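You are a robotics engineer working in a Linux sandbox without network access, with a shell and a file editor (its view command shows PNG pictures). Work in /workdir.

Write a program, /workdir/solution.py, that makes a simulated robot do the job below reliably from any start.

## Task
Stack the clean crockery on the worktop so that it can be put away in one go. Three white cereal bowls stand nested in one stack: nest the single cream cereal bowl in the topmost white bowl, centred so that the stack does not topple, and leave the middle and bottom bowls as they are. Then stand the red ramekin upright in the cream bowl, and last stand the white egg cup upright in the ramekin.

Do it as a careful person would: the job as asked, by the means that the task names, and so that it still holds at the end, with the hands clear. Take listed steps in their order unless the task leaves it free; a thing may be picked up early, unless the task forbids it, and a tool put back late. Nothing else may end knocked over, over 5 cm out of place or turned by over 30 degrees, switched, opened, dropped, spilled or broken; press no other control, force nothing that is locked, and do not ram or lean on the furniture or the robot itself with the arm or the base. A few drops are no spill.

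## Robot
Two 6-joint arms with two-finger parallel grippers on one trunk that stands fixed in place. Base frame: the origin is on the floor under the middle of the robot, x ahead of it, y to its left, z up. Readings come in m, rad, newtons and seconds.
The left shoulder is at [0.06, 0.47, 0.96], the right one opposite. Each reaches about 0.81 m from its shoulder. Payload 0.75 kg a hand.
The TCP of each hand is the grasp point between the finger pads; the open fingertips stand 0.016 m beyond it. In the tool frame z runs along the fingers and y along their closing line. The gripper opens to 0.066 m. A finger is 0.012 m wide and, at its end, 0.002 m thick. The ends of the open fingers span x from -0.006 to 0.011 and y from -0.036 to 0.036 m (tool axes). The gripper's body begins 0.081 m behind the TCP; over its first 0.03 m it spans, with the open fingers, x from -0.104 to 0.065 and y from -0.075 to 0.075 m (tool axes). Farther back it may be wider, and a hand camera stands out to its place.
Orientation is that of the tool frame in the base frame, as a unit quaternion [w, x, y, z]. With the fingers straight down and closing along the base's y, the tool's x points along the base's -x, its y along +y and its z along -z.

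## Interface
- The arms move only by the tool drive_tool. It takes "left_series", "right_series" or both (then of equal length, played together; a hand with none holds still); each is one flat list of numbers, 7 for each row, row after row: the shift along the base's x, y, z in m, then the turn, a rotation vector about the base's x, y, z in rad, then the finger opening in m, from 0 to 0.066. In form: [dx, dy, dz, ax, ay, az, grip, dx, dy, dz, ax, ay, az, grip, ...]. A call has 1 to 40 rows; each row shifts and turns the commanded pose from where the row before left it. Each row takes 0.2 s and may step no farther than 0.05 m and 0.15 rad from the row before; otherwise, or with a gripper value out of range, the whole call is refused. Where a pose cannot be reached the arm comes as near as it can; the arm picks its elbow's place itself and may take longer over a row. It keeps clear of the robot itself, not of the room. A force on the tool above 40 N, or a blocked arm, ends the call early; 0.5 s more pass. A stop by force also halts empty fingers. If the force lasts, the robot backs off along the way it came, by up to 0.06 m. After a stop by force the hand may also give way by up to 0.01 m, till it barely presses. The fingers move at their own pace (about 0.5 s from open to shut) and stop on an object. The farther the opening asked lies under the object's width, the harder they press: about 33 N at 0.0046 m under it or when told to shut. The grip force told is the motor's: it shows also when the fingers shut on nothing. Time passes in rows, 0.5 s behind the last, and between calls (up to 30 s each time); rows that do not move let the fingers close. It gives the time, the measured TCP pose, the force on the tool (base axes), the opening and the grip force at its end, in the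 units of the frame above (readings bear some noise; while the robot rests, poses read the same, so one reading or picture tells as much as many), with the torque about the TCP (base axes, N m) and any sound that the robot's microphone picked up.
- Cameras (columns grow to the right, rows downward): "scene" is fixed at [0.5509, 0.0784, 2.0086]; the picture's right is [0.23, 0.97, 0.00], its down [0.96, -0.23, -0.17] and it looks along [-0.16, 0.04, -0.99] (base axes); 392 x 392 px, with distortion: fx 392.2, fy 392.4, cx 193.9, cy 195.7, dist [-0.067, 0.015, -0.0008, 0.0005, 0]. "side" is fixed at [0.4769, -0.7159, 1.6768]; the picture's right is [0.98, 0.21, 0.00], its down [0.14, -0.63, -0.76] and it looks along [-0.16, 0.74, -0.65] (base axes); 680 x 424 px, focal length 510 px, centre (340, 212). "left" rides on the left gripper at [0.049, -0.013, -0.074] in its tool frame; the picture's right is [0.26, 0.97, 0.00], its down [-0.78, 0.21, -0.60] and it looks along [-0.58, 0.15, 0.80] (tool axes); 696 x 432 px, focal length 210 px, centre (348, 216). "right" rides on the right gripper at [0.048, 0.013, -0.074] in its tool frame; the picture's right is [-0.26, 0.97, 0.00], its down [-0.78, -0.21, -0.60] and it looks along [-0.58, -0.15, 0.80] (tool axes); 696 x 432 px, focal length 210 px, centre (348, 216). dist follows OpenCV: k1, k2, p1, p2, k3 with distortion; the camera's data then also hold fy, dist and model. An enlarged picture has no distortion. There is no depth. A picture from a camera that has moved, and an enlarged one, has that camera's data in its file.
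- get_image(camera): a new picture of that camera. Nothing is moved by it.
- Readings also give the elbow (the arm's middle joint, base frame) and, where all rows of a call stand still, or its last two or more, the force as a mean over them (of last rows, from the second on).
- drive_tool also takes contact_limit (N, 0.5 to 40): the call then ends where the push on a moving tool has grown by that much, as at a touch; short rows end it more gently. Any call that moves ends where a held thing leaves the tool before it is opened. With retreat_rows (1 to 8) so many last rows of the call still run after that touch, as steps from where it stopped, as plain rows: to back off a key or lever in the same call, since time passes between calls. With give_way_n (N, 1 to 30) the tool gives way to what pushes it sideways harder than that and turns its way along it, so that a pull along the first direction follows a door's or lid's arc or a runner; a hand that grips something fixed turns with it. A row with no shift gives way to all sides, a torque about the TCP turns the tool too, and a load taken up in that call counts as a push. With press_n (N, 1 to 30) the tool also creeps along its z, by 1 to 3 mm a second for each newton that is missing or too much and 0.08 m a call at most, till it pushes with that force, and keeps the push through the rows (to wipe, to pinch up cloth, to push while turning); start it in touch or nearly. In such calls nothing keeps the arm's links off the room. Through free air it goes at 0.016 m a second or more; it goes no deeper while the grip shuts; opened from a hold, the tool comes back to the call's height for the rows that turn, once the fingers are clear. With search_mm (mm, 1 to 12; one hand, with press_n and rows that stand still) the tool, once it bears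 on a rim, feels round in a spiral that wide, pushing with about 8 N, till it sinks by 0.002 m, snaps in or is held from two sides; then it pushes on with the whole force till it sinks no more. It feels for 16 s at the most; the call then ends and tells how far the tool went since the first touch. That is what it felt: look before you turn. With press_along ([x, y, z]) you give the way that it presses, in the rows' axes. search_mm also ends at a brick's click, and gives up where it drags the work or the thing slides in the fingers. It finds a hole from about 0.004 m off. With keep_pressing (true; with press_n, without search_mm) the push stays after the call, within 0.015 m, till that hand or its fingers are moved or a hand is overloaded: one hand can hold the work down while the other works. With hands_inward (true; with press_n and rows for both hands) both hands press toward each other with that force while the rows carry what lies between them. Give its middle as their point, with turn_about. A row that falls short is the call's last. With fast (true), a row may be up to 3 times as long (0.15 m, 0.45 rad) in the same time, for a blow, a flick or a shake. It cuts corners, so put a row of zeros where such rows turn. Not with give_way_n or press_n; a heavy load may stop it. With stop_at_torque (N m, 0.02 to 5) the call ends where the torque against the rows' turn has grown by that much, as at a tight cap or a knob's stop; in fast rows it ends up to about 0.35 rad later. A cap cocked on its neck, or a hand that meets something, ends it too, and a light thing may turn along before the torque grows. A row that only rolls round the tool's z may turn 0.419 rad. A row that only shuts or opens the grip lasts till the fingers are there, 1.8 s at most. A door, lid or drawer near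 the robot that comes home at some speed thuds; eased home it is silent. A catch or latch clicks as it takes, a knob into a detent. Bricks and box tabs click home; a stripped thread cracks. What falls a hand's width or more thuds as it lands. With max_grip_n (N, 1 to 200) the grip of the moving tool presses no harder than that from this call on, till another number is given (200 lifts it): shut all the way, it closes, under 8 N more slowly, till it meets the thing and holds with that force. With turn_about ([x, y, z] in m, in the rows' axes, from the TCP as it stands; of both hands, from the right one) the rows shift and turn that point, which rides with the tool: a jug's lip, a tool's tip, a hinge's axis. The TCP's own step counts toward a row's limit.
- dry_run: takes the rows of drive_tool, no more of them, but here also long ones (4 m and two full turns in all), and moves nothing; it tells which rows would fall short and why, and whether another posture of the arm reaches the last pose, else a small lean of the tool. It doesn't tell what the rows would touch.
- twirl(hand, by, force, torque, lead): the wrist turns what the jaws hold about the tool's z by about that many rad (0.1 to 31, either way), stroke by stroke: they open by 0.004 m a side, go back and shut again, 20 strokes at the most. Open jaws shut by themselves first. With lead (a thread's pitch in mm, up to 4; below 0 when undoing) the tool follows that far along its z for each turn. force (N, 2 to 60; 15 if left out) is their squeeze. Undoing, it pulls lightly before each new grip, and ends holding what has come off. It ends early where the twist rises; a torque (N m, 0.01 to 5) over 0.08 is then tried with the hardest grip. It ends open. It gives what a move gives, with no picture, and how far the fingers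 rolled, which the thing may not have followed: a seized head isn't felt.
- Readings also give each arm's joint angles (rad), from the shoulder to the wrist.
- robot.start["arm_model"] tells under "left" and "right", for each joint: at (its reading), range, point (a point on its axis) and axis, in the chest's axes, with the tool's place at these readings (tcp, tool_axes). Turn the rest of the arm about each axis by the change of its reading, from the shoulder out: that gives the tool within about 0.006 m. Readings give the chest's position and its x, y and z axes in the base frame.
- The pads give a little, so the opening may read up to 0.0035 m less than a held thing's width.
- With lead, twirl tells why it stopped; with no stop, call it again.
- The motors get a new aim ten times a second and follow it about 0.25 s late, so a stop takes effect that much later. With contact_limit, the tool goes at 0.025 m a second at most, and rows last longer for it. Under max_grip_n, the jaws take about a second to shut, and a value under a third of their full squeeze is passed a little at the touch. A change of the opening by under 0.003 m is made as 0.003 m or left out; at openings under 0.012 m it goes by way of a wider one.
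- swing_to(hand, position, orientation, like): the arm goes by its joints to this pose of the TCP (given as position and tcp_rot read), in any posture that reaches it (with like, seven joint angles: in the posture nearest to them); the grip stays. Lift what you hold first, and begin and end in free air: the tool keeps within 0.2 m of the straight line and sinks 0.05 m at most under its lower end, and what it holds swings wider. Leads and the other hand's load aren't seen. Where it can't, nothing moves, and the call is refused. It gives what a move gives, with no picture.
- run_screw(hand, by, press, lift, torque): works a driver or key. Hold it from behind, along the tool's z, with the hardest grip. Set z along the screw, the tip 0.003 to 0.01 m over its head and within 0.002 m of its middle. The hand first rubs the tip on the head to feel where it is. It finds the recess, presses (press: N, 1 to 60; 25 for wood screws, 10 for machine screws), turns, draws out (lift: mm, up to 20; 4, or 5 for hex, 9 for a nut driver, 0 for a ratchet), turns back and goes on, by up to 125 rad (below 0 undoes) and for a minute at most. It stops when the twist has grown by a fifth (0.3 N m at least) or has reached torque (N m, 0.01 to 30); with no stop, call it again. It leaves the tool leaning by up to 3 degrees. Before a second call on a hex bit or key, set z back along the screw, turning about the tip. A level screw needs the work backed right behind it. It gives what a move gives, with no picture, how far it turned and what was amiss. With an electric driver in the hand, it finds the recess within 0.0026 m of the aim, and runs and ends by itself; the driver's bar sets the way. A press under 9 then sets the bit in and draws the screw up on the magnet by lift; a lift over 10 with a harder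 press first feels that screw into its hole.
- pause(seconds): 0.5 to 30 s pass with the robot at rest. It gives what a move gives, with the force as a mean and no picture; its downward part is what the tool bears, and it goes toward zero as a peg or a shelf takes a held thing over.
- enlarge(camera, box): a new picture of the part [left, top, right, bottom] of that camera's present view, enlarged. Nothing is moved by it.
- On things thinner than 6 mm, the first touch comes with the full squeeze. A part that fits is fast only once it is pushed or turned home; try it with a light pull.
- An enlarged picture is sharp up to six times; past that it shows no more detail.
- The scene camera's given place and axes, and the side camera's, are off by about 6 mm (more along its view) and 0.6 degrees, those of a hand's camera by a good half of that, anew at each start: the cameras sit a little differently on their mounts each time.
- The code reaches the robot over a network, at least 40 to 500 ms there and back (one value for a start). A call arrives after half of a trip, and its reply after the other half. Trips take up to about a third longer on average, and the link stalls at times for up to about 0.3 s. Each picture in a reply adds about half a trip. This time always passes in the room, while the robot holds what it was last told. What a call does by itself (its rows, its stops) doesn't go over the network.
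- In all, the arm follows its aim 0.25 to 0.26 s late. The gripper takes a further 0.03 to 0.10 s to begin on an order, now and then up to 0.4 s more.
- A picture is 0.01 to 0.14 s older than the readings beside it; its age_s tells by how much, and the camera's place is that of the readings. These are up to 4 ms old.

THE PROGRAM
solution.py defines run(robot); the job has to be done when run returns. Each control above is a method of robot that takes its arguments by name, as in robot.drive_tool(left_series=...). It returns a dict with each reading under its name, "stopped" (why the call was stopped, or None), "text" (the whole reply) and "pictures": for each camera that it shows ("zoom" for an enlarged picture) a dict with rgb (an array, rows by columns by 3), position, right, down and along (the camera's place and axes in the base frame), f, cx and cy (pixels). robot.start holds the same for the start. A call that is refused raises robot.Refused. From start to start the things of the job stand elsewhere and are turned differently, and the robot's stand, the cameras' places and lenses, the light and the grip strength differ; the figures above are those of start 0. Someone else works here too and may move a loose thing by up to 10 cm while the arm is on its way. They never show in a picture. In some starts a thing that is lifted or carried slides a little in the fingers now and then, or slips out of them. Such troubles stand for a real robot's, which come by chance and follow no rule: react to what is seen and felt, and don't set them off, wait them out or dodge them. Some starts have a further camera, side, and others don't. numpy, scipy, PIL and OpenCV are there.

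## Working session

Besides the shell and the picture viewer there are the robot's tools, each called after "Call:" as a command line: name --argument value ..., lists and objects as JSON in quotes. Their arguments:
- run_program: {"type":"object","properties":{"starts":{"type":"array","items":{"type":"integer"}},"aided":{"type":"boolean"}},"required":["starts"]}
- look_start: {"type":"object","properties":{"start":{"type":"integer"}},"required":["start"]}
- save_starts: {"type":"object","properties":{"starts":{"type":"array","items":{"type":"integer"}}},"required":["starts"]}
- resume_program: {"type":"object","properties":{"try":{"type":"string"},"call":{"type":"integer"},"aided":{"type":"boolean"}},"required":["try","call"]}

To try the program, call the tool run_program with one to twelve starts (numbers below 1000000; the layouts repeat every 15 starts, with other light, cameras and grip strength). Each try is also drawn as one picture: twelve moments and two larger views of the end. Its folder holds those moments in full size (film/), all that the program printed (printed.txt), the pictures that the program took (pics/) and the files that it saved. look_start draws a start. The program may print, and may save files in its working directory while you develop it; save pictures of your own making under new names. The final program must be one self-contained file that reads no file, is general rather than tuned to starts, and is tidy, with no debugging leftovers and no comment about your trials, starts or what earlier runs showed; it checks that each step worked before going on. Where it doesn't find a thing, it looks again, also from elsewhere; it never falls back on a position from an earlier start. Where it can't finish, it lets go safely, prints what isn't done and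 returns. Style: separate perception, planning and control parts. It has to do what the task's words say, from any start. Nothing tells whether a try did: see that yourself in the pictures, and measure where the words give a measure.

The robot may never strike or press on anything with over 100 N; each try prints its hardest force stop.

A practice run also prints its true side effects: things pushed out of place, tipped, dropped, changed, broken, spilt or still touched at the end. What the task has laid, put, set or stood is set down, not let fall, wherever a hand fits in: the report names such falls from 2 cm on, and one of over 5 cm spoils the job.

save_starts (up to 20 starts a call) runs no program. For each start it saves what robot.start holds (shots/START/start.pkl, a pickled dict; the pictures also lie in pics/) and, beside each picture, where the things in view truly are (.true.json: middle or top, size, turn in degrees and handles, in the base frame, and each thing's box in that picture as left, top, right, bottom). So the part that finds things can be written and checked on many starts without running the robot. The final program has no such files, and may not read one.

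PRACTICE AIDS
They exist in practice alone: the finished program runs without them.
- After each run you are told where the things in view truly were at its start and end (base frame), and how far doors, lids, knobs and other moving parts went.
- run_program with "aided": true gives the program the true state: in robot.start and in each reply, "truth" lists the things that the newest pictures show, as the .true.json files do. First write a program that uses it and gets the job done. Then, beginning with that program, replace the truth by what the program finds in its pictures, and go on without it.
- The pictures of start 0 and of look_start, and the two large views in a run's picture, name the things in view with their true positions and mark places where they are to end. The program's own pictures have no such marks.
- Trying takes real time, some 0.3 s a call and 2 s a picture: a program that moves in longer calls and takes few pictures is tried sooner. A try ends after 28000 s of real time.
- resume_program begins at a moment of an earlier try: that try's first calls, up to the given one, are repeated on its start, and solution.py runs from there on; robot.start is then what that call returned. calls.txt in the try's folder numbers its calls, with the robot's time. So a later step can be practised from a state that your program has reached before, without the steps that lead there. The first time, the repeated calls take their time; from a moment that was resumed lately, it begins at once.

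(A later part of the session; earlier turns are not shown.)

```bash
cd /workdir; cat src/a_head.py src/b_models.py src/c_vision.py
```

```text
"""Stack the crockery: cream bowl into the white stack, ramekin into it, egg cup into the ramekin.

Models      shapes of the crockery and of the hand, kinematics of the arms
Perception  outlines of those shapes are fitted to the edges in the pictures
Planning    choice of arm, grasp and way, by reach and clearance
Control     moves, guided by the hand's camera, and the check after each step
"""
import contextlib
import functools
import itertools
from dataclasses import dataclass, field, replace

import cv2
import numpy as np
from scipy import ndimage
from scipy.interpolate import PchipInterpolator
from scipy.linalg import block_diag
from scipy.spatial.transform import Rotation

UP = np.array([0.0, 0.0, 1.0])
WORKTOP = 0.91
OPEN = 0.066
UPRIGHT, TOPPLED = np.radians([5, 60])


def turn(vector):
    """Rotation matrix of a rotation vector."""
    return Rotation.from_rotvec(vector).as_matrix()


def turn_vector(matrix):
    return Rotation.from_matrix(matrix).as_rotvec()


def unit(vector):
    return vector / np.maximum(np.linalg.norm(vector, axis=-1, keepdims=True), 1e-12)


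def angle_between(a, b):
    return float(np.arccos(np.clip(a @ b, -1.0, 1.0)))


def turn_onto(a, b):
    """The smallest rotation that takes direction a to direction b."""
    return turn(unit(np.cross(a, b)) * angle_between(a, b))


@dataclass(frozen=True)
class Pose:
    p: np.ndarray
    R: np.ndarray = field(default_factory=lambda: np.eye(3))

    def __matmul__(self, other):
        return Pose(self.p + self.R @ other.p, self.R @ other.R)

    def inverse(self):
        return Pose(-self.R.T @ self.p, self.R.T)

    def outward(self, points):
        """Points of this frame, in the outer frame."""
        return points @ self.R.T + self.p

    def inward(self, points):
        """Points of the outer frame, in this frame."""
        return (points - self.p) @ self.R

    def shifted(self, shift):
        return Pose(self.p + shift, self.R)

    def towards(self, other, share):
        return Pose(self.p + share * (other.p - self.p), turn(share * turn_vector(other.R @ self.R.T)) @ self.R)

    @property
    def axis(self):
        return self.R[:, 2]

    @property
    def tilt(self):
        return angle_between(self.axis, UP)


def nudged(pose, change, pivot):
    """The pose after a shift and a turn (six numbers) about a point."""
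    rotation = turn(change[3:])
    return Pose(pivot + change[:3] + rotation @ (pose.p - pivot), rotation @ pose.R)


def change_between(pose, start, lever):
    """The shift and turn about a point of the body (lever, in its frame) that lead from start to pose."""
    return np.r_[pose.outward(lever) - start.outward(lever), turn_vector(pose.R @ start.R.T)]


# ---------------------------------------------------------------- models

class Shape:
    """A body of revolution. Its section (radius, height in mm) runs from the middle of the foot
    up the outside, over the rim and down the inside. The origin is the middle of the foot.
    red gives the two places in the section between which it is red: from the white underside to the white inside."""
    CELL = 0.0005
    MARGIN = 0.02

    def __init__(self, section, red=()):
        corners = np.array(section, float) / 1000
        along = np.r_[0, np.cumsum(np.linalg.norm(np.diff(corners, axis=0), axis=1))]
        steps = np.arange(0, along[-1], 0.0003)
        self.line = ndimage.gaussian_filter1d(PchipInterpolator(along, corners)(steps), 1.5, axis=0, mode="nearest")
        tangent = unit(np.gradient(self.line, axis=0))
        self.normal = np.c_[tangent[:, 1], -tangent[:, 0]]
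        self.radius, self.height = self.line.max(0)
        self.red = [(r / 1000, z / 1000) for r, z in red]
        size = np.ceil((self.line.max(0) + [self.MARGIN, 2 * self.MARGIN]) / self.CELL).astype(int)
        solid = np.zeros((size[1], size[0]), np.uint8)
        outline = np.r_[[[0, self.line[0, 1]]], self.line, [[0, self.line[-1, 1]]]] + [0, self.MARGIN]
        cv2.fillPoly(solid, [np.round(outline / self.CELL * 16).astype(np.int32)], 1, shift=4)
        inside, outside = ndimage.distance_transform_edt(solid), ndimage.distance_transform_edt(1 - solid)
        self.field = np.where(solid > 0, 1 - inside, outside) * self.CELL

    def distance(self, points):
        """Signed distance from the surface, for points in the shape's frame."""
        r = np.hypot(points[..., 0], points[..., 1]) / self.CELL
        z = (points[..., 2] + self.MARGIN) / self.CELL
        ri, zi = np.minimum(r, self.field.shape[1] - 1), np.clip(z, 0, self.field.shape[0] - 1)
        return self.field[(zi + 0.5).astype(int), (ri + 0.5).astype(int)] + np.hypot(r - ri, z - zi) * self.CELL

    def contour(self, eye, spacing):
        """Points where lines of sight from the eye graze the surface, and the normals there."""
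        reach, bearing = max(np.hypot(eye[0], eye[1]), 1e-6), np.arctan2(eye[1], eye[0])
        (r, z), (nr, nz) = self.line.T, self.normal.T
        level = nr * r + nz * (z - eye[2])
        angles = np.arange(0.25, np.pi * self.radius / spacing * 2) * spacing / self.radius / 2
        facing = level[:, None] - (nr * reach)[:, None] * np.cos(angles)
        row, column = np.nonzero(facing[:-1] * facing[1:] < 0)
        share = facing[row, column] / (facing[row, column] - facing[row + 1, column])
        steep = np.nonzero(np.abs(level) < np.abs(nr) * reach)[0]
        index = np.r_[row + share, steep]
        angle = np.r_[angles[column], np.arccos(level[steep] / (nr[steep] * reach))]
        index, angle = np.r_[index, index], bearing + np.r_[angle, -angle]
        r, z, nr, nz = (np.interp(index, np.arange(len(v)), v) for v in (r, z, nr, nz))
        points = np.c_[r * np.cos(angle), r * np.sin(angle), z]
        normals = np.c_[nr * np.cos(angle), nr * np.sin(angle), nz]
        cells = np.round(np.c_[points / spacing, normals * 0.9]).astype(int)
        keep = np.unique(cells, axis=0, return_index=True)[1]
        return points[keep], normals[keep]

    def skin(self, spacing=0.012):
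        """Points all over the surface."""
        rows = self.line[:: int(spacing / 0.0003 / 2)]
        return np.concatenate([circle(r, z, max(3, int(2 * np.pi * r / spacing))) for r, z in rows])


def circle(radius, height, count):
    angle = np.arange(count) * 2 * np.pi / count
    return np.c_[radius * np.cos(angle), radius * np.sin(angle), np.full(count, height)]


def nested(section, count, pitch):
    """The section of so many bowls in a stack, as one body."""
    rim = int(np.argmax([z for _, z in section]))
    outside, inside = section[:rim], section[rim:]
    seam = section[rim][1] - 13
    whole = []
    for level in range(count):
        part = [c for c in outside if level == 0 or c[1] >= seam - pitch]
        part += [c for c in inside if level == count - 1 or c[1] >= seam]
        whole += [(r, z + level * pitch) for r, z in part]
    return whole


NEST_PITCH = 0.0245
BOWL_SECTION = [(0, 0), (30, 0), (32, 1), (33.5, 5), (42.8, 11), (50.8, 17.6), (58.2, 25.6), (64.7, 35.2), (69.4, 45),
                (72.5, 55), (74.5, 65), (74, 67.4), (72.9, 68), (71.9, 67.2), (71.6, 64.8), (69.4, 55.8), (66.2, 46.4),
                (61.8, 37), (55.8, 27.7), (48.8, 20), (41.5, 14.2), (32, 9.3), (29, 8), (0, 8)]
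RAMEKIN_SECTION = [(0, 0), (39.3, 0), (42.4, 1.5), (42.9, 8), (43.2, 22), (43.5, 36), (44.3, 39), (44.7, 43), (43.6, 45.3),
                   (42, 46), (40.4, 45.3), (39.6, 43), (39.3, 36), (38, 10), (36, 7.5), (0, 7.5)]
EGG_CUP_SECTION = [(0, 0), (20, 0), (21.1, 1.5), (20.2, 3.5), (14.3, 8.3), (10.5, 14.4), (10.2, 18.8), (12.3, 24.8),
                   (17.7, 30.3), (21.9, 36), (23.4, 45), (24.6, 59), (24.3, 61.5), (22.9, 62), (21.7, 61.2), (21.3, 59),
                   (20.5, 45), (18.1, 37), (12, 31), (0, 28)]
ORDER = STACK, BOWL, RAMEKIN, EGG_CUP = ["white bowls", "cream bowl", "ramekin", "egg cup"]
SHAPES = {
    STACK: Shape(nested(BOWL_SECTION, 3, NEST_PITCH * 1000)),
    BOWL: Shape(BOWL_SECTION),
    RAMEKIN: Shape(RAMEKIN_SECTION, red=[(39.3, 0), (42.2, 46)]),
    EGG_CUP: Shape(EGG_CUP_SECTION),
}

# One finger in mm: tool x, outward from the gap, tool z. Its edges, and the convex pieces that it is made of.
FINGER_BACK = [(8.9, -0.1, 15.5), (18.7, 6.0, -37.2), (20.7, 5.8, -40.6), (26.5, 6.7, -46.4), (27.9, 7.2, -50.2),
               (27.3, 7.9, -53.2)]
FINGER_EDGES = [
    [(-24.6, 6.3, -51.3), (-0.8, -0.3, 14.9)] + FINGER_BACK,
    [(8.7, 2.3, 15.5), (19.4, 24.1, -36.7)],
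    [(17.5, 7.0, -51.0), (10.7, 6.2, -43.8), (2.7, 1.7, -2.1), (-16.8, 7.0, -56.4), (18.1, 6.0, -56.6)],
]
FINGER_BLADE = [(-0.8, 0, 15.5), (8.9, 0, 15.5), (-0.8, 2.3, 15.5), (8.9, 2.3, 15.5),
                (-19.5, 5, -37), (19, 6, -37), (-19.5, 24, -37), (19.4, 24, -37)]
FINGER_ROOT = [(x, y, z) for y in (6, 26.5) for x, z in ((19, -37), (26.5, -45.5), (28.5, -51), (26, -57), (-25, -54), (-19.5, -37))]
FINGER_BASE = list(itertools.product((-19, 19.5), (7, 26.5), (-55, -81)))


def on_fingers(points_mm, gap):
    """Points of one finger, placed on both fingers, in the tool's frame."""
    points = np.array(points_mm, float) / 1000 + [0, gap / 2, 0]
    return [points, points * [1, -1, 1]]


def box_skin(low, high, spacing):
    """Points on the faces of a box given in mm."""
    axes = [np.linspace(a, b, int(abs(b - a) / spacing) + 2) for a, b in zip(low, high)]
    grid = np.stack(np.meshgrid(*axes), -1).reshape(-1, 3)
    return grid[np.any((grid == low) | (grid == high), axis=1)]


def finger_skin():
    """Points on one finger, in mm."""
    tip, root = np.array(FINGER_BLADE[:4], float), np.array(FINGER_BLADE[4:], float)
    weights = np.array([[(1 - a) * (1 - b), a * (1 - b), (1 - a) * b, a * b] for a in np.linspace(0, 1, 5) for b in (0, 1)])
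    blade = [weights @ (tip + share * (root - tip)) for share in np.linspace(0, 1, 16)]
    return np.concatenate(blade + [box_skin((-25, 6, -81), (28.5, 26.5, -45), 12)])


FINGER_SKIN = finger_skin()
FINGER_TIP = np.array([0.004, 0.0, 0.0155])
BODY_SKIN = np.concatenate([box_skin((-104, -75, -125), (65, 75, -81), 20), box_skin((40, -24, -81), (66, 24, -68), 12),
                            box_skin((-50, -55, -250), (50, 55, -140), 30)]) / 1000


def hand_skin(gap):
    return np.concatenate(on_fingers(FINGER_SKIN, gap) + [BODY_SKIN])


def spins(axis, angles):
    """Rotation matrices about a coordinate axis."""
    skew = np.cross(np.eye(3), np.eye(3)[axis])
    return np.eye(3) + np.multiply.outer(np.sin(angles), skew) + np.multiply.outer(1 - np.cos(angles), skew @ skew)


class Kinematics:
    """An arm with its elbow up. Its angles: bearing, upper arm from the vertical, elbow, and three of the wrist."""
    UPPER_ARM, FOREARM, HAND = 0.306, 0.300, 0.200
    REACH, EASY_REACH, FOLD = 0.588, 0.54, 0.2
    LOW = np.array([-2.0, -1.2, 0.0, -2.6, 0.25, -2.9])
    HIGH = np.array([2.0, 1.35, 2.7, 2.6, 2.12, 2.9])

    def __init__(self, side):
        self.outward = 1 if side == "left" else -1
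        self.shoulder = np.array([0.06, 0.47 * self.outward, 0.96])

    def wrist(self, p, R):
        return p - self.HAND * R[..., 2] - self.shoulder

    def angles(self, p, R):
        wrist = self.wrist(p, R)
        span = np.clip(np.linalg.norm(wrist, axis=-1), 0.05, self.UPPER_ARM + self.FOREARM)
        bearing = np.arctan2(wrist[..., 1], wrist[..., 0])
        slope = np.arctan2(np.hypot(wrist[..., 0], wrist[..., 1]), wrist[..., 2])
        upper, fore = (slope + sign * np.arccos(np.minimum((a * a + span * span - b * b) / (2 * a * span), 1))
                       for sign, a, b in ((-1, self.UPPER_ARM, self.FOREARM), (1, self.FOREARM, self.UPPER_ARM)))
        rest = np.swapaxes(spins(2, bearing) @ spins(1, fore), -1, -2) @ R
        return np.stack([bearing, upper, fore - upper, np.arctan2(rest[..., 1, 2], rest[..., 0, 2]),
                         np.arccos(np.clip(rest[..., 2, 2], -1, 1)), np.arctan2(rest[..., 2, 1], -rest[..., 2, 0])], -1)

    def angles_at(self, pose):
        return self.angles(pose.p, pose.R)

    def pose(self, angles):
        bearing, upper, elbow, twist, bend, roll = angles
        fore = upper + elbow
        R = spins(2, bearing) @ spins(1, fore) @ spins(2, twist) @ spins(1, bend) @ spins(2, roll)
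        wrist = spins(2, bearing) @ (self.UPPER_ARM * spins(1, upper) + self.FOREARM * spins(1, fore)) @ UP
        return Pose(self.shoulder + wrist + self.HAND * R[:, 2], R)

    def strain(self, p, R):
        """0 for an easy pose, rising toward the arm's limits, infinite beyond them."""
        span, angles = np.linalg.norm(self.wrist(p, R), axis=-1), self.angles(p, R)
        room = np.minimum(angles - self.LOW, self.HIGH - angles).min(-1)
        strain = (2 * (np.maximum(span - self.EASY_REACH, 0) / (self.REACH - self.EASY_REACH)) ** 2
                  + 2 * np.maximum(1 - room / 0.25, 0) ** 2 + 0.3 * angles[..., 3] ** 2 + 0.03 * angles[..., 5] ** 2)
        return np.where((span <= self.REACH + 1e-6) & (span > self.FOLD) & (room > 0), strain, np.inf)

    def lean_needed(self, p, R):
        """The turn about the TCP that brings the wrist within reach."""
        ray = p - self.shoulder
        length = np.linalg.norm(ray, axis=-1)
        widest = np.arccos(np.clip((length ** 2 + self.HAND ** 2 - self.REACH ** 2) / (2 * length * self.HAND), -1, 1))
        present = np.arccos(np.clip(np.sum(unit(ray) * R[..., 2], axis=-1), -1, 1))
        return unit(np.cross(R[..., 2], ray)) * np.maximum(present - widest, 0)[..., None]

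    def within_reach(self, pose, lever=np.zeros(3)):
        """The pose, leaning about a point of the tool as far as the arm needs to reach it."""
        for _ in range(8):
            pose = nudged(pose, np.r_[0, 0, 0, 0.6 * self.lean_needed(pose.p, pose.R)], pose.outward(lever))
        return pose

    def rest_pose(self, bearing):
        """Folded, fingers down, swung outward by that angle."""
        return self.pose([self.outward * bearing, -0.2, 1.4, 0.0, 1.85, 0.0])


# ---------------------------------------------------------------- perception: fitting outlines

LIGHT_ON_DARK, RED, ANY_CONTRAST, FAINT = range(4)


class View:
    """A picture and its camera. The camera's frame has x right, y down and z along the view."""

    def __init__(self, picture):
        self.rgb = np.asarray(picture["rgb"], np.float32)
        self.smooth = cv2.GaussianBlur(self.rgb, (0, 0), 0.8)
        axes = np.column_stack([picture[k] for k in ("right", "down", "along")])
        self.pose = Pose(np.array(picture["position"], float), Rotation.from_matrix(axes).as_matrix())
        self.f = np.array([picture["f"], picture.get("fy", picture["f"])], float)
        self.centre = np.array([picture["cx"], picture["cy"]], float) - 0.5
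        self.dist = np.array(picture.get("dist", np.zeros(5)), float)
        self.size = np.array(self.rgb.shape[1::-1])
        self.hidden = np.zeros(self.rgb.shape[:2], np.uint8)
        self.blurs = {}

    def blurred(self, blur):
        """The blurred picture, and its falls to the right and downward."""
< truncated lines 321-413 >
...fall, 0) + 3 + 0.06 * levels)


def find_edges(view, pixels, across, kinds, reach):
    """For each point, the offset along its normal to the likeliest edge, and that edge's strength."""
    step = 0.5
    offsets = np.arange(-reach - 2 * step, reach + 2.5 * step, step)
    lines = pixels[:, None] + offsets[:, None] * across[:, None]
    aside = across[:, None, ::-1] * [1.2, -1.2]
    colours = (view.sample(lines) + view.sample(lines + aside) + view.sample(lines - aside)) / 3
    falls = (colours[:, :-2] - colours[:, 2:]) / (2 * step)
    offsets = offsets[1:-1]
    strength = edge_strength(falls, colours.mean((1, 2))[:, None], kinds) * view.shows(lines[:, 1:-1])
    before, middle, after = strength[:, :-2], strength[:, 1:-1], strength[:, 2:]
    peaks = middle * ((middle >= before) & (middle > after))
    best = np.argmax(peaks ** 2 * np.exp(-0.5 * (offsets[1:-1] / reach) ** 2), axis=1)
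    rows = np.arange(len(best))
    a, b, c = before[rows, best], middle[rows, best], after[rows, best]
    fine = np.clip(0.5 * (a - c) / np.minimum(a - 2 * b + c, -1e-6), -0.5, 0.5)
    return offsets[best + 1] + step * fine, peaks[rows, best]


def shift_scores(view, points, normals, kinds, shifts, blur):
    """How well an outline (camera's frame) meets the picture's edges after each of many shifts."""
    image, slopes = view.blurred(blur)
    across = image_edges(view, points, normals)[1]
    scores = []
    for batch in np.array_split(shifts, 1 + len(shifts) // 2000):
        pixels = view.pixels(points[:, None] + batch)
        falls = sum(view.sample(pixels, slope) * across[:, k, None, None] for k, slope in enumerate(slopes))
        strength = edge_strength(falls, view.sample(pixels, image).mean(-1), kinds)
        scores.append(np.where(view.shows(pixels), strength, 0.2).mean(0))
    return np.concatenate(scores)


def distinct_best(scores, places, apart, count):
    """Indices of the best few scores whose places lie so far apart."""
    scores, chosen = scores.copy(), []
    while len(chosen) < count and scores.max(initial=-np.inf) > -np.inf:
        chosen.append(np.argmax(scores))
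        scores[np.linalg.norm(places - places[chosen[-1]], axis=1) < apart] = -np.inf
    return chosen


def best_shifts(view, points, normals, kinds, shifts, blur, count, costs=0.0):
    scores = shift_scores(view, points, normals, kinds, shifts, blur) - costs
    return shifts[distinct_best(scores, view.pixels(points.mean(0) + shifts), 3 * blur, count)]


def doubt(shift, tilt, height=None):
    """Standard deviations of a pose: in m sideways and in height, and in degrees."""
    return np.array([shift, shift, shift if height is None else height] + [np.radians(tilt)] * 3)


CAMERA = "camera"


@dataclass
class Fit:
    """Poses of the camera and the things, and for each thing how well the picture bears it out."""
    poses: dict
    support: dict = field(default_factory=dict)
    seen: dict = field(default_factory=dict)

    @property
    def quality(self):
        """The share of all the edges in sight that the picture bears out. A few edges alone count for little."""
        return sum(self.support[name] * seen for name, seen in self.seen.items()) / (sum(self.seen.values()) + 8)


class Fitter:
    """Adjusts the poses of a camera and of things till the things' outlines lie on a picture's edges.

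    beliefs holds the expected pose of the camera and of each thing, doubts their standard deviations:
    along and about the axes of a pivot, which lies level on a thing's top unless given. A held thing moves with the camera.
    Edges nearer than CLOSE_UP are allowed more pixels of error."""
    EDGE_NOISE = 2.0
    CLOSE_UP = 0.09

    def __init__(self, view, beliefs, doubts, pivots, held=None):
        self.view, self.beliefs, self.held = view, beliefs, held
        self.pivots = {name: pivots.get(name) or Pose(pose.outward(SHAPES[name].height * UP)) for name, pose in beliefs.items()}
        self.levers = {name: beliefs[name].inward(pivot.p) for name, pivot in self.pivots.items()}
        axes = {name: np.kron(np.eye(2), self.pivots[name].R) for name in doubts}
        self.stiffness = {name: axes[name] / doubts[name] ** 2 @ axes[name].T for name in doubts}

    def in_camera(self, poses, name):
        camera = self.beliefs[CAMERA] if name == self.held else poses[CAMERA]
        return camera.inverse() @ poses[name]

    def outline(self, poses, name, pitch=4.0):
        """A thing's visible edges. Seen at a flat angle, the worktop may shine brighter than a thing that lies on it."""
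        local = {n: self.in_camera(poses, n) for n in poses if n != CAMERA}
        distance = np.linalg.norm(local[name].outward(SHAPES[name].height * UP))
        outline = outline_of(name, Pose(np.zeros(3)), local, max(pitch * distance / self.view.f[0], 0.0015))
        if poses[name].tilt > TOPPLED:
            flat = unit(poses[CAMERA].p - poses[name].outward(outline.points))[:, 2] < 0.4
            outline.kinds[flat & (outline.kinds == LIGHT_ON_DARK)] = FAINT
        return outline.where(local[name].outward(outline.points)[:, 2] > 0.015)

    def measure(self, poses, name, outline, reach):
        local = self.in_camera(poses, name)
        points = local.outward(outline.points)
        pixels, across = image_edges(self.view, points, outline.normals @ local.R.T)
        keep = self.view.shows(pixels)
        if keep.sum() < 8:
            return None
        pixels, across = pixels[keep], across[keep]
        scale = np.maximum(self.CLOSE_UP / np.linalg.norm(points[keep], axis=1, keepdims=True), 1)
        offsets, strength = find_edges(self.view, pixels, across * scale, outline.kinds[keep], reach)
        return outline.where(keep), pixels + offsets[:, None] * across * scale, across / scale, offsets, strength

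    def refine(self, poses, names, reaches):
        poses = dict(poses)
        blocks = [CAMERA] + list(names)
        stiffness = block_diag(*(self.stiffness[b] for b in blocks))
        for reach in reaches:
            found = {name: self.measure(poses, name, self.outline(poses, name), reach) for name in names}
            for _ in range(3):
                drift = np.concatenate([change_between(poses[b], self.beliefs[b], self.levers[b]) for b in blocks])
                matrix, pull = stiffness.copy(), -stiffness @ drift
                for name, edges in found.items():
                    if edges is not None:
                        slopes, errors, weights = self.linearise(poses, name, edges, blocks, reach)
                        matrix += (slopes.T * weights) @ slopes
                        pull += (slopes.T * weights) @ errors
                for block, change in zip(blocks, np.linalg.solve(matrix, pull).reshape(-1, 6)):
                    poses[block] = nudged(poses[block], change, poses[block].outward(self.levers[block]))
        return poses

    def linearise(self, poses, name, edges, blocks, reach):
        outline, targets, across, _, strength = edges
        camera = self.beliefs[CAMERA] if name == self.held else poses[CAMERA]
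        world = poses[name].outward(outline.points)
        pixels = self.view.pixels(camera.inward(world))
        errors = np.sum((targets - pixels) * across, axis=1)
        slope = np.column_stack([np.sum((self.view.pixels(camera.inward(world + step)) - pixels) * across, axis=1)
                                 for step in 1e-5 * np.eye(3)]) / 1e-5
        slopes = np.zeros((len(world), len(blocks), 6))
        for block, sign in ((name, 1), (CAMERA, 0 if name == self.held else -1)):
            arm = world - poses[block].outward(self.levers[block])
            slopes[:, blocks.index(block)] = sign * np.c_[slope, np.cross(arm, slope)]
        trust = np.clip(strength / 0.6, 0, 1) ** 2 * np.where(outline.kinds == ANY_CONTRAST, 0.25, 1.0)
        weights = trust / (1 + (errors / (0.25 * reach)) ** 2) ** 2 / self.EDGE_NOISE ** 2
        return slopes.reshape(len(world), -1), errors, weights

    def judge(self, poses, names):
        fit = Fit(poses)
        for name in names:
            edges = self.measure(poses, name, self.outline(poses, name), 3.0)
            fit.support[name], fit.seen[name] = 0.0, 0.0
            if edges is not None:
                outline, _, _, offsets, strength = edges
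                weights = np.where(outline.kinds == ANY_CONTRAST, 0.25, 1.0)
                good = np.clip((strength - 0.15) / 0.25, 0, 1) * np.clip(2.2 - np.abs(offsets), 0, 1)
                fit.support[name], fit.seen[name] = float(good @ weights / weights.sum()), float(weights.sum())
        return fit

    def fit(self, poses, names, reaches):
        return self.judge(self.refine(poses, names, reaches), names)

    def scores(self, poses, name, shifts):
        """A rough match of a thing's outline after each of many shifts (base axes)."""
        outline, local = self.outline(poses, name, pitch=6.0), self.in_camera(poses, name)
        points, normals = local.outward(outline.points), outline.normals @ local.R.T
        pixels = self.view.pixels(points)
        near = np.linalg.norm(np.clip(pixels, 0, self.view.size) - pixels, axis=1) < 40
        if near.sum() < 8:
            return np.zeros(len(shifts))
        return shift_scores(self.view, points[near], normals[near], outline.kinds[near], shifts @ self.beliefs[CAMERA].R, 2.5)

    def best_of(self, starts, name):
        best = Fit(self.beliefs)
        for poses in starts:
            if best.quality < 0.8:
                best = max(best, self.fit(poses, [name], (9, 6, 4, 3)), key=lambda fit: fit.quality)
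        return best

    def search(self, name, moving, span):
        """Finds a thing that may lie up to span (m) from where it is expected, by moving it or the camera."""
        ray = self.pivots[name].p - self.beliefs[CAMERA].p
        step = 3 * max(np.linalg.norm(ray), 0.08) / self.view.f[0]
        side = np.arange(-int(span / step), int(span / step) + 1) * step
        grid = np.stack(np.meshgrid(side, side, np.linspace(-1, 1, 7) * min(0.6 * span, 0.02)), -1).reshape(-1, 3)
        grid = grid[np.linalg.norm(grid, axis=1) <= span]
        shifts = grid @ turn_onto(UP, unit(ray)).T
        scores = self.scores(self.beliefs, name, shifts) - 0.05 * np.sum(shifts ** 2, axis=1) / span ** 2
        return self.best_of([{**self.beliefs, moving: self.beliefs[moving].shifted(shifts[k] * (-1 if moving == CAMERA else 1))}
                             for k in distinct_best(scores, grid[:, :2], 2.3 * step, 3)], name)

    def search_grip(self, swing, twist):
        """Finds the held thing after it has slid along its pivot's z, drooped about its x,
        and swung about its y and twisted about its z by up to so many degrees."""
        name, pivot = self.held, self.pivots[self.held]
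        slides = np.arange(-0.021, 0.0211, 0.0012)
        turns = np.radians(list(itertools.product(range(-12, 13, 4), range(-swing, swing + 1, 5), range(-twist, twist + 1, 3))))
        turned = [nudged(self.beliefs[name], np.r_[0, 0, 0, pivot.R @ vector], pivot.p) for vector in turns]
        scores = np.concatenate([self.scores({**self.beliefs, name: pose}, name, np.outer(slides, pivot.axis)) for pose in turned])
        starts = [pose.shifted(slide * pivot.axis) for pose in turned for slide in slides]
        places = np.array([[*vector * 0.04, slide] for vector in turns for slide in slides])
        scores -= 0.02 * np.sum((places / [0.008, 0.02, 0.01, 0.015]) ** 2, axis=1)
        likely = [starts[k] for k in distinct_best(scores, places, 0.005, 4)] + [self.beliefs[name]]
        return max((self.fit({**self.beliefs, name: pose}, [name], (8, 6, 4, 3)) for pose in likely), key=lambda fit: fit.quality)


def finger_outline(mount, gap, nearest):
    """Points along the fingers' edges from the tips back to tool z = nearest, with normals, in the tool's frame."""
    points, tangents = [], []
    for edge in FINGER_EDGES:
        for corners in on_fingers(edge, gap):
            for a, b in zip(corners[:-1], corners[1:]):
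                count = max(1, int(np.linalg.norm(b - a) / 0.0015))
                points.append(a + (np.arange(count)[:, None] + 0.5) / count * (b - a))
                tangents.append(np.tile(unit(b - a), (count, 1)))
    points, tangents = np.concatenate(points), np.concatenate(tangents)
    keep = points[:, 2] > nearest
    return points[keep], unit(np.cross(tangents, points - mount.p))[keep]


def refine_mount(shots, nominal, mount, reaches):
    """Adjusts a hand camera's pose on its tool till the fingers' edges match. Returns it with the share that do."""
    stiffness = 1 / doubt(0.005, 0.4) ** 2
    for reach in reaches:
        matrix = np.diag(stiffness)
        pull = -stiffness * change_between(mount, nominal, np.zeros(3))
        matches = []
        for view, gap in shots:
            points, normals = finger_outline(mount, gap, -0.06)
            pixels, across = image_edges(view, mount.inward(points), normals @ mount.R)
            offsets, strength = find_edges(view, pixels, across, np.full(len(points), FAINT), reach)
            slopes = np.column_stack([
                np.sum((view.pixels(nudged(mount, step, mount.p).inward(points)) - pixels) * across, axis=1)
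                for step in 1e-5 * np.eye(6)]) / 1e-5
            scale = 0.08 / np.linalg.norm(points - mount.p, axis=1)
            weights = (strength / (1 + (offsets / scale / (0.4 * reach)) ** 2) / scale / 1.5) ** 2
            matrix += (slopes.T * weights) @ slopes
            pull += (slopes.T * weights) @ offsets
            matches.append((np.clip(strength / 0.5, 0, 1) * np.clip(2 - np.abs(offsets) / scale, 0, 1))[view.shows(pixels)])
        mount = nudged(mount, np.linalg.solve(matrix, pull), mount.p)
    return mount, float(np.concatenate(matches).mean())


def calibrate_mount(shots, nominal):
    """Where a hand's camera truly sits, from pictures of its empty fingers, given as (view, gap).
    The tips give the line of sight; the near parts of the fingers give the distance along it."""
    view, gap = shots[-1]

    def candidates(mount, nearest, shifts, count, costs=0.0):
        points, normals = finger_outline(mount, gap, nearest)
        found = best_shifts(view, mount.inward(points), normals @ mount.R, np.full(len(points), FAINT), shifts, 1.7, count, costs)
        return [mount.shifted(-mount.R @ shift) for shift in found]

    side, depth = np.arange(-0.012, 0.0121, 0.001), np.arange(-0.016, 0.0161, 0.002)
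    box = np.stack(np.meshgrid(side, side, depth), -1).reshape(-1, 3)
    fits = []
    for rough in candidates(nominal, -0.02, box, 4, 0.02 * np.sum((box / [0.008, 0.008, 0.012]) ** 2, axis=1)):
        rough = refine_mount(shots, nominal, rough, (9, 7, 5, 4))[0]
        line = np.arange(-0.008, 0.008, 0.0003)[:, None] * unit(rough.inward(0.016 * UP))
        fits += [refine_mount(shots, nominal, mount, (7, 6, 5, 4, 3, 3)) for mount in candidates(rough, -0.06, line, 1)]
    return max(fits, key=lambda fit: fit[1])
```

```bash
cd /workdir; sed -n 18,125p src/c_vision.py
```

```text
        self.hidden = np.zeros(self.rgb.shape[:2], np.uint8)
        self.blurs = {}

    def blurred(self, blur):
        """The blurred picture, and its falls to the right and downward."""
        if blur not in self.blurs:
            image = cv2.GaussianBlur(self.rgb, (0, 0), blur)
            self.blurs[blur] = image, [cv2.Sobel(image, cv2.CV_32F, *order, scale=-blur / 8) for order in ((1, 0), (0, 1))]
        return self.blurs[blur]

    def pixels(self, points):
        """Where points of the camera's frame show."""
        xy = points[..., :2] / np.maximum(points[..., 2:], 0.004)
        if self.dist.any():
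            k1, k2, p1, p2, k3 = self.dist[:5]
            x, y = np.clip(xy[..., 0], -1.2, 1.2), np.clip(xy[..., 1], -1.2, 1.2)
            r2 = x * x + y * y
            gain = 1 + r2 * (k1 + r2 * (k2 + r2 * k3))
            xy = np.stack([x * gain + 2 * p1 * x * y + p2 * (r2 + 2 * x * x),
                           y * gain + 2 * p2 * x * y + p1 * (r2 + 2 * y * y)], -1)
        return xy * self.f + self.centre

    def project(self, points):
        return self.pixels(self.pose.inward(points))

    def shows(self, pixels):
        inside = np.all((pixels > 2) & (pixels < self.size - 3), axis=-1)
        at = np.clip(pixels + 0.5, 0, self.size - 1).astype(int)
        return inside & (self.hidden[at[..., 1], at[..., 0]] == 0)

    def sample(self, pixels, image=None):
        grid = pixels.reshape(len(pixels), -1, 2).astype(np.float32)
        image = self.smooth if image is None else image
        values = cv2.remap(image, grid, None, cv2.INTER_LINEAR, borderMode=cv2.BORDER_REPLICATE)
        return values.reshape(pixels.shape[:-1] + (-1,))

    def hide_fingers(self, mount, gap):
        for piece in (FINGER_BLADE, FINGER_ROOT, FINGER_BASE):
            for points in on_fingers(piece, gap):
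                outline = np.clip(self.pixels(mount.inward(points)), -5000, 5000).astype(np.int32)
                cv2.fillConvexPoly(self.hidden, cv2.convexHull(outline), 1)
        self.hidden = cv2.dilate(self.hidden, np.ones((7, 7), np.uint8))


@dataclass
class Outline:
    """The visible edges of a thing, in its own frame."""
    points: np.ndarray
    normals: np.ndarray
    kinds: np.ndarray

    def where(self, keep):
        return Outline(self.points[keep], self.normals[keep], self.kinds[keep])


def outline_of(name, camera, poses, spacing):
    """The edges that a camera sees of one thing among others, each with the contrast to be expected."""
    shape, pose = SHAPES[name], poses[name]
    eye = pose.inward(camera.p)
    points, normals = shape.contour(eye, spacing)
    seam = np.zeros(len(points), bool)
    if shape.red:
        outer = (np.sum(points[:, :2] * normals[:, :2], axis=1) > 0) & (points[:, 2] < shape.height - 0.0003)
        ring = np.concatenate([circle(r, z, int(2 * np.pi * r / spacing)) for r, z in shape.red if z > 0 or eye[2] < 0])
        inward = unit(np.cross(np.cross(UP, ring), eye - ring)) * -np.sign(eye[2] - ring[:, 2:])
        points, normals = np.r_[points[outer], ring], np.r_[normals[outer], inward]
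        seam = np.arange(len(points)) >= outer.sum()
    world = pose.outward(points)
    steps = np.arange(0.002, 0.17, 0.002)[:, None]
    sight = unit(camera.p - world)[:, None]
    clear = np.ones(len(points), bool)
    backed = np.zeros(len(points), bool)
    for other, other_pose in poses.items():
        depth = SHAPES[other].distance(other_pose.inward(world[:, None] + sight * np.r_[steps, -steps]))
        clear &= depth[:, :len(steps)].min(1, initial=1) > -0.0002
        if other == name or not shape.red:
            backed |= depth[:, len(steps):].min(1, initial=1) < -0.0004
    kinds = np.where(backed & ~seam, ANY_CONTRAST, RED if shape.red else LIGHT_ON_DARK)
    return Outline(points, normals, kinds).where(clear)


def image_edges(view, points, normals):
    """Pixels and unit normals in the picture of edge points given in the camera's frame."""
    pixels = view.pixels(points)
    tangents = unit(np.cross(normals, points))
    along = unit(view.pixels(points + 1e-4 * tangents) - pixels)
    across = np.c_[along[:, 1], -along[:, 0]]
    outward = view.pixels(points + 1e-4 * normals) - pixels
    return pixels, across * np.sign(np.sum(across * outward, axis=1))[:, None]


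def edge_strength(falls, levels, kinds):
    """How much of an edge (0 to 1) a fall of colour per pixel is, for the kind of edge expected."""
    kinds = kinds.reshape((-1,) + (1,) * (falls.ndim - 2))
    either = np.abs(falls.mean(-1)) + np.abs(falls[..., 0] - falls[..., 2]) / 3
    fall = np.select([kinds == LIGHT_ON_DARK, kinds == RED, kinds == ANY_CONTRAST],
                     [falls[..., 0], 1.5 * (falls[..., 0] - falls[..., 1]), 2 * either], 4 * either)
    return np.maximum(fall, 0) / (np.maximum(fall, 0) + 3 + 0.06 * levels)


def find_edges(view, pixels, across, kinds, reach):
    """For each point, the offset along its normal to the likeliest edge, and that edge's strength."""
    step = 0.5
    offsets = np.arange(-reach - 2 * step, reach + 2.5 * step, step)
    lines = pixels[:, None] + offsets[:, None] * across[:, None]
    aside = across[:, None, ::-1] * [1.2, -1.2]
    colours = (view.sample(lines) + view.sample(lines + aside) + view.sample(lines - aside)) / 3
    falls = (colours[:, :-2] - colours[:, 2:]) / (2 * step)
```

```bash
cd /workdir; cat src/d_survey.py
```

```text
# ---------------------------------------------------------------- perception: finding things

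WORK_AREA = np.array([(0.22, 0.82), (-0.66, 0.54)])
LEAST_SUPPORT = {STACK: 0.5, BOWL: 0.65, RAMEKIN: 0.5, EGG_CUP: 0.8}
LYING = 86.5
RESTING_TILTS = {STACK: (), BOWL: (15, 30, 45), RAMEKIN: (18, 35, 52, 70, LYING), EGG_CUP: (LYING,)}


def rested(name, pose):
    """The pose after the thing is raised or lowered till it touches the worktop."""
    return pose.shifted((WORKTOP - pose.outward(SHAPES[name].skin(0.004))[:, 2].min()) * UP)


def middle_of(name, pose):
    return pose.outward(SHAPES[name].height / 2 * UP)


def is_propped(pose):
    """Whether a thing neither stands nor lies flat."""
    return UPRIGHT < pose.tilt < np.radians(LYING - 3)


def turn_doubt(pose):
    """How little is known of a resting thing's turn about the base's axes."""
    return np.radians([8, 8, 8] if is_propped(pose) else [0.2, 0.2, 8])


def tilted_stances(name, tilt, step):
    """The poses of a thing that rests on the worktop at a tilt, every so many degrees round the base's z axis."""
    R = spins(1, np.radians(tilt))
    first = rested(name, Pose(-SHAPES[name].height / 2 * R[:, 2], R))
    return [Pose(np.zeros(3), yaw) @ first for yaw in spins(2, np.radians(np.arange(0, 360, step)))]


def square_about(place, half):
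    """The part of the work area within a square."""
    return np.clip(place[:2, None] + [-half, half], WORK_AREA[:, :1] - 0.06, WORK_AREA[:, 1:] + 0.06)


def likely_poses(view, name, stances, area):
    """The poses within an area in which a thing's outline best meets a picture's edges."""
    shape, tile, step = SHAPES[name], 0.12, 0.004
    side = np.arange(-tile / 2, tile / 2, step)
    shifts = np.stack(np.meshgrid(side, side, [0.0]), -1).reshape(-1, 3)
    poses, scores = [], []
    for x, y, stance in itertools.product(*(np.arange(low + tile / 2, high, tile) for low, high in area), stances):
        pose = stance.shifted([x, y, 0])
        local = view.pose.inverse() @ pose
        shown = shifts[view.shows(view.pixels(local.p + shifts @ view.pose.R + shape.height * local.axis))]
        if local.p[2] < 0.08 or not len(shown):
            continue
        outline = outline_of(name, view.pose, {name: pose}, shape.radius / 5)
        outline = outline.where(outline.kinds != ANY_CONTRAST)
        blur = np.clip(np.round(1.6 * step * view.f[0] / local.p[2]) / 2, 1.0, 4.0)
        match = shift_scores(view, local.outward(outline.points), outline.normals @ local.R.T, outline.kinds,
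                             shown @ view.pose.R, blur)
        for k in distinct_best(match, shown, shape.radius, 4):
            poses.append(pose.shifted(shown[k]))
            scores.append(match[k])
    places = np.array([np.r_[pose.p, 3 * shape.radius * pose.axis] for pose in poses])
    count = 10 if name == EGG_CUP or len(stances) > 1 else 4
    return [poses[k] for k in distinct_best(np.array(scores), places, shape.radius, count)]


def colours_on(view, pose, radius, height):
    pixels = view.project(pose.outward(circle(radius, height, 48)))
    return view.sample(pixels[view.shows(pixels)][:, None])[:, 0] if view.shows(pixels).any() else np.zeros((1, 3))


def inside_colour(view, name, pose):
    shape = SHAPES[name]
    return np.median(colours_on(view, pose, 0.75 * shape.radius, shape.height), axis=0)


def warmth(colour):
    return (colour[..., 0] - colour[..., 2]) / (colour[..., 0] + colour[..., 2] + 10)


def redness(colour):
    return (colour[..., 0] - colour[..., 1]) / (colour[..., 0] + 10)


def surroundings(view, name, pose):
    """The colours just outside a thing's silhouette."""
    outline = outline_of(name, view.pose, {name: pose}, SHAPES[name].radius / 5)
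    hull = cv2.convexHull(view.project(pose.outward(outline.points)).astype(np.float32))[:, 0]
    margin = 0.014 * view.f[0] / np.linalg.norm(pose.p - view.pose.p)
    pixels = hull + margin * unit(hull - hull.mean(0))
    return view.sample(pixels[:, None])[:, 0]


def fit_resting(view, name, pose, others):
    """Fits a thing that rests on a level surface to a picture. Gives its pose and support.
    The tilt of a propped thing is fitted too; for that freedom its support counts less."""
    doubts = {CAMERA: doubt(1e-4, 0.01), name: np.r_[0.01, 0.01, 0.006 if is_propped(pose) else 0.002, turn_doubt(pose)]}
    fitter = Fitter(view, {CAMERA: view.pose, **others, name: pose}, doubts, {CAMERA: view.pose})
    scale = view.f[0] / np.linalg.norm(pose.p - view.pose.p) / 350
    reaches = np.array([3.0, 2.0, 1.0]).repeat(2 if is_propped(pose) else 1)
    fit = fitter.fit(fitter.beliefs, [name], np.maximum(reaches * scale, 2))
    if is_propped(pose):
        return rested(name, fit.poses[name]), fit.support[name] - 0.1
    place, yaw = fit.poses[name].p, turn_vector(fit.poses[name].R @ pose.R.T)[2]
    return Pose(np.r_[place[:2], pose.p[2]], spins(2, yaw) @ pose.R), fit.support[name]


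def looks_like(view, name, pose):
    """Whether the colours at a fitted place suit the thing: white or cream against the neutral worktop, or a red wall."""
    inside, around = inside_colour(view, name, pose), np.median(surroundings(view, name, pose), axis=0)
    if name == RAMEKIN:
        wall = np.concatenate([colours_on(view, pose, SHAPES[name].radius - 0.001, z) for z in (0.043, 0.03, 0.015)])
        return np.percentile(redness(wall), 95) > redness(around if pose.tilt > TOPPLED else inside) + 0.1
    if name == EGG_CUP:
        return -0.16 < warmth(inside) - warmth(around) < 0.08 and warmth(around) < 0.24
    return inside.mean() > 1.2 * around.mean()


def room_between(name, places, things):
    """How far a thing would be from the nearest of the others, seen from above, at each of these places."""
    gaps = [np.linalg.norm(places[..., :2] - pose.p[:2], axis=-1) - SHAPES[n].radius for n, pose in things.items()]
    return np.min(gaps, axis=0, initial=1.0) - SHAPES[name].radius


def stands_clear(view, name, pose, known):
    """Whether a thing in this pose would be neither within the known things nor mostly hidden by them."""
    alone, among = (len(outline_of(name, view.pose, {**others, name: pose}, 0.005).points) for others in ({}, known))
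    return room_between(name, middle_of(name, pose), known) > -0.02 and among > 0.6 * alone


def sightings(view, name, poses, known):
    """Those of the poses, once fitted, in which a picture shows this thing clear of the known ones; the best first."""
    fits = [fit_resting(view, name, pose, known) for pose in poses if stands_clear(view, name, pose, known)]
    return [pose for pose, support in sorted(fits, key=lambda fit: -fit[1])
            if support > LEAST_SUPPORT[name] and stands_clear(view, name, pose, known) and looks_like(view, name, pose)]


def find_things(view, names, known, focus, credible):
    """Finds the named things on the worktop, in poses for which credible(name, pose) holds. About a focus, tilted ones
    are looked for too. The white bowls and the cream one are told apart by their colours."""
    found = {}
    for name in sorted(names, key=ORDER.index):
        poses = likely_poses(view, name, [Pose(WORKTOP * UP)], WORK_AREA if focus is None else square_about(focus, 0.3))
        if focus is not None:
            stances = [stance for tilt in RESTING_TILTS[name] for stance in tilted_stances(name, tilt, 15)]
            poses += likely_poses(view, name, stances, square_about(focus, 0.18))
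        options = [pose for pose in sightings(view, name, poses, {**known, **found}) if credible(name, pose)]
        if name == STACK:
            options = sorted(options[:2], key=lambda pose: warmth(inside_colour(view, name, pose)))
        if options:
            found[name] = options[0]
    if STACK in names:
        warmths = [warmth(inside_colour(view, name, found[name])) for name in (STACK, BOWL) if name in found]
        if len(warmths) < 2 or warmths[1] < warmths[0] + 0.04:
            found = {name: pose for name, pose in found.items() if name not in (STACK, BOWL)}
    return found


def free_spots(view, name, things, area):
    """Places within an area where one of the things could be stood: clear of the others, and bare worktop in the picture.
    Those that both arms reach best come first."""
    radius, others = SHAPES[name].radius, {n: pose for n, pose in things.items() if n != name}
    bare = np.median(np.concatenate([surroundings(view, n, pose) for n, pose in things.items()]), axis=0)
    disc = np.concatenate([circle(r, 0.0, 36) for r in np.linspace(0.01, max(radius, 0.045), 5)])

    def is_bare(place):
        points = place + disc
        colours = view.sample(view.project(points)[:, None])[:, 0]
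        odd = (np.abs(np.log((colours + 10) / (bare + 10))).max(1) > 0.45) | (np.abs(warmth(colours) - warmth(bare)) > 0.12)
        return np.mean(odd & (room_between(name, points, things) + radius > 0.025)) < 0.03

    ranges = [np.arange(low + 0.015, high, 0.015) for low, high in area]
    places = np.reshape(list(itertools.product(*ranges, [WORKTOP])), (-1, 3))
    places = np.reshape([place for place in places[room_between(name, places, others) > 0.025] if is_bare(place)], (-1, 3))
    merits = np.minimum(room_between(name, places, others), 0.06) - 2 * np.hypot(places[:, 0], np.abs(places[:, 1]) + 0.47)
    return [Pose(places[k]) for k in distinct_best(merits, places, 0.05, 12)]


# ---------------------------------------------------------------- perception: what is known

SEAT_HEIGHT = {STACK: 3 * NEST_PITCH, BOWL: 0.0155, RAMEKIN: 0.008}
LEEWAY = {BOWL: (0.006, 0.006, np.radians(5)), RAMEKIN: (0.012, 0.007, np.radians(7)), EGG_CUP: (0.017, 0.008, np.radians(10))}
LOOSE, FIRM = 4, 1


class World:
    """The poses of the crockery, as the fixed cameras place it, and which of it stands in the pile."""

    def __init__(self):
        self.things, self.pile, self.spots = {}, [STACK], []
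        self.places_seen, self.refuted, self.forgotten = [], [], {}

    @property
    def area(self):
        """The ranges of x and y within which things have stood: there the worktop is known to be."""
        return np.array([np.min(self.places_seen, axis=0), np.max(self.places_seen, axis=0)]).T

    def others(self, name):
        return {n: pose for n, pose in self.things.items() if n != name}

    def seat(self):
        """Where the foot of the next thing is to stand."""
        top = self.pile[-1]
        return Pose(self.things[top].outward(SEAT_HEIGHT[top] * UP))

    def is_on_pile(self, name):
        offset = self.things[name].p - self.seat().p
        return np.linalg.norm(offset[:2]) < 0.06 and offset[2] > -0.01

    def is_seated(self, name):
        aside, above, tilt = LEEWAY[name]
        offset = self.things[name].p - self.seat().p
        return np.linalg.norm(offset[:2]) < aside and abs(offset[2]) < above and self.things[name].tilt < tilt

    def spot_under(self, name, pose):
        """The spot on the worktop under a thing, in a list that is empty if the thing can't be stood there."""
        place = np.r_[pose.p[:2], WORKTOP]
        known = np.allclose(np.clip(place[:2], *self.area.T), place[:2], atol=0.02)
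        return [Pose(place)] if known and room_between(name, place, self.others(name)) > 0.004 else []

    def forget(self, name):
        if name in self.things:
            self.forgotten[name] = self.things.pop(name)

    def last_pose(self, name):
        return self.things.get(name) or self.forgotten.get(name)

    def is_credible(self, name, pose):
        """Whether a far sighting is to be believed: not a long way from the thing's last place, nor where a close look has failed."""
        last = self.last_pose(name) or pose
        return (np.linalg.norm((pose.p - last.p)[:2]) < 0.25
                and not any(n == name and np.linalg.norm(pose.p - place) < 0.02 for n, place in self.refuted))

    def survey(self, view, names, focus=None):
        """Looks for these things on the worktop. Returns those that it doesn't find.
        A close view, aimed at a focus, also shows tilted things there, and is believed where a far one has misled."""
        known = {name: pose for name, pose in self.things.items() if name not in names}
        found = find_things(view, names, known, focus, lambda name, pose: focus is not None or self.is_credible(name, pose))
        self.things.update(found)
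        self.places_seen += [pose.p[:2] for pose in found.values()]
        return [name for name in names if name not in found]

    def track_pile(self, view):
        """Follows the pile, by its topmost bowl, if it is no longer where it was."""
        name = self.pile[:2][-1]
        was = self.things[name].p
        if fit_resting(view, name, self.things[name], self.others(name))[1] > 0.55:
            return
        loose = {n: pose for n, pose in self.things.items() if n not in self.pile}
        places = sightings(view, name, likely_poses(view, name, [Pose(was * UP)], square_about(was, 0.12)), loose)
        if places and min(np.linalg.norm(pose.p - was) for pose in places) > 0.03:
            self.things.update({n: self.things[n].shifted(places[0].p - was) for n in self.pile})

    def fitter(self, arm, view, doubts, pivots=None):
        beliefs = {CAMERA: arm.pose @ arm.mount, **self.things}
        if arm.held:
            beliefs[arm.held] = arm.pose @ arm.grip
        doubts = {CAMERA: doubt(0.0003, 0.1), **{name: doubt(0.0003, 0.2) for name in self.things}, **doubts}
        return Fitter(view, beliefs, doubts, {CAMERA: Pose(arm.pose.p), **(pivots or {})}, arm.held)

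    def locate(self, arm, view, names, span):
        """Corrects the hand's pose by things in its picture, which may lie up to span from where they are expected.
        The turn of a loose thing that isn't upright is corrected too."""
        tilted = {name: self.things[name] for name in names if name not in self.pile and self.things[name].tilt > UPRIGHT}
        doubts = {name: np.r_[0.0003, 0.0003, 0.0003, turn_doubt(pose)] for name, pose in tilted.items()}
        fitter = self.fitter(arm, view, {CAMERA: np.maximum(arm.doubt(), doubt(span / 3, 0, 0)), **doubts},
                             {name: Pose(middle_of(name, pose)) for name, pose in tilted.items()})
        fit = fitter.fit(fitter.beliefs, names, (8, 6, 4, 3))
        for name in names:
            if fit.quality < 0.75:
                fit = max(fit, fitter.fit(fitter.search(name, CAMERA, span).poses, names, (4, 3)), key=lambda f: f.quality)
        if fit.quality < 0.55:
            return False
        arm.correct(fit.poses[CAMERA] @ arm.mount.inverse())
        self.things.update({name: fit.poses[name] for name in tilted})
        return True

    def measure(self, arm, view, name, span):
        """Measures the pose of one thing in the pile, by a hand whose own pose is known. It may lie up to span off.
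        The flutes of an empty ramekin pass for a good part of an egg cup, so that has to match closely."""
        fitter = self.fitter(arm, view, {name: doubt(span / 4, 300 * span)})
        fit = fitter.fit(fitter.beliefs, [name], (8, 6, 4, 3))
        if fit.quality < 0.7:
            fit = max(fit, fitter.search(name, name, span), key=lambda f: f.quality)
        if fit.quality < 0.45 or (name == EGG_CUP and fit.support[name] < 0.75):
            return False
        self.things[name] = fit.poses[name]
        return True

    def measure_grip(self, arm, view, play):
        """Measures how the held thing sits. It may slide along the fingers, swing between them and twist as they shut."""
        name, closing, way = arm.held, arm.pose.R[:, 1], arm.pose.R @ arm.way_out
        pinch = {name: Pose(arm.pose.outward(FINGER_TIP), np.column_stack([np.cross(closing, way), closing, way]))}

        def fitter(slide, droop, swing, twist):
            across = slide if name == EGG_CUP else 0.0
            doubts = np.r_[across + play * 0.0004, play * 0.0004, slide, np.radians([droop, swing, twist])]
            return self.fitter(arm, view, {name: doubts}, pinch)

        close = fitter(0.0015, play * 1.0, 2.0, play * 0.4)
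        fit = close.fit(close.beliefs, [name], (3 + 2 * play, 6, 4, 3))
        for swing, twist, enough in ((40, 0, 0.71), (5, 15, 0.65)):
            if fit.support[name] < enough:
                wide = fitter(0.01, 8.0, 15.0, play * 0.4 + twist / 2).search_grip(swing, twist)
                fit = wide if wide.quality > max(fit.quality + 0.1, 0.55) else fit
        if fit.quality < 0.45:
            return False
        self.things[name] = fit.poses[name]
        arm.grip = arm.pose.inverse() @ fit.poses[name]
        return True
```

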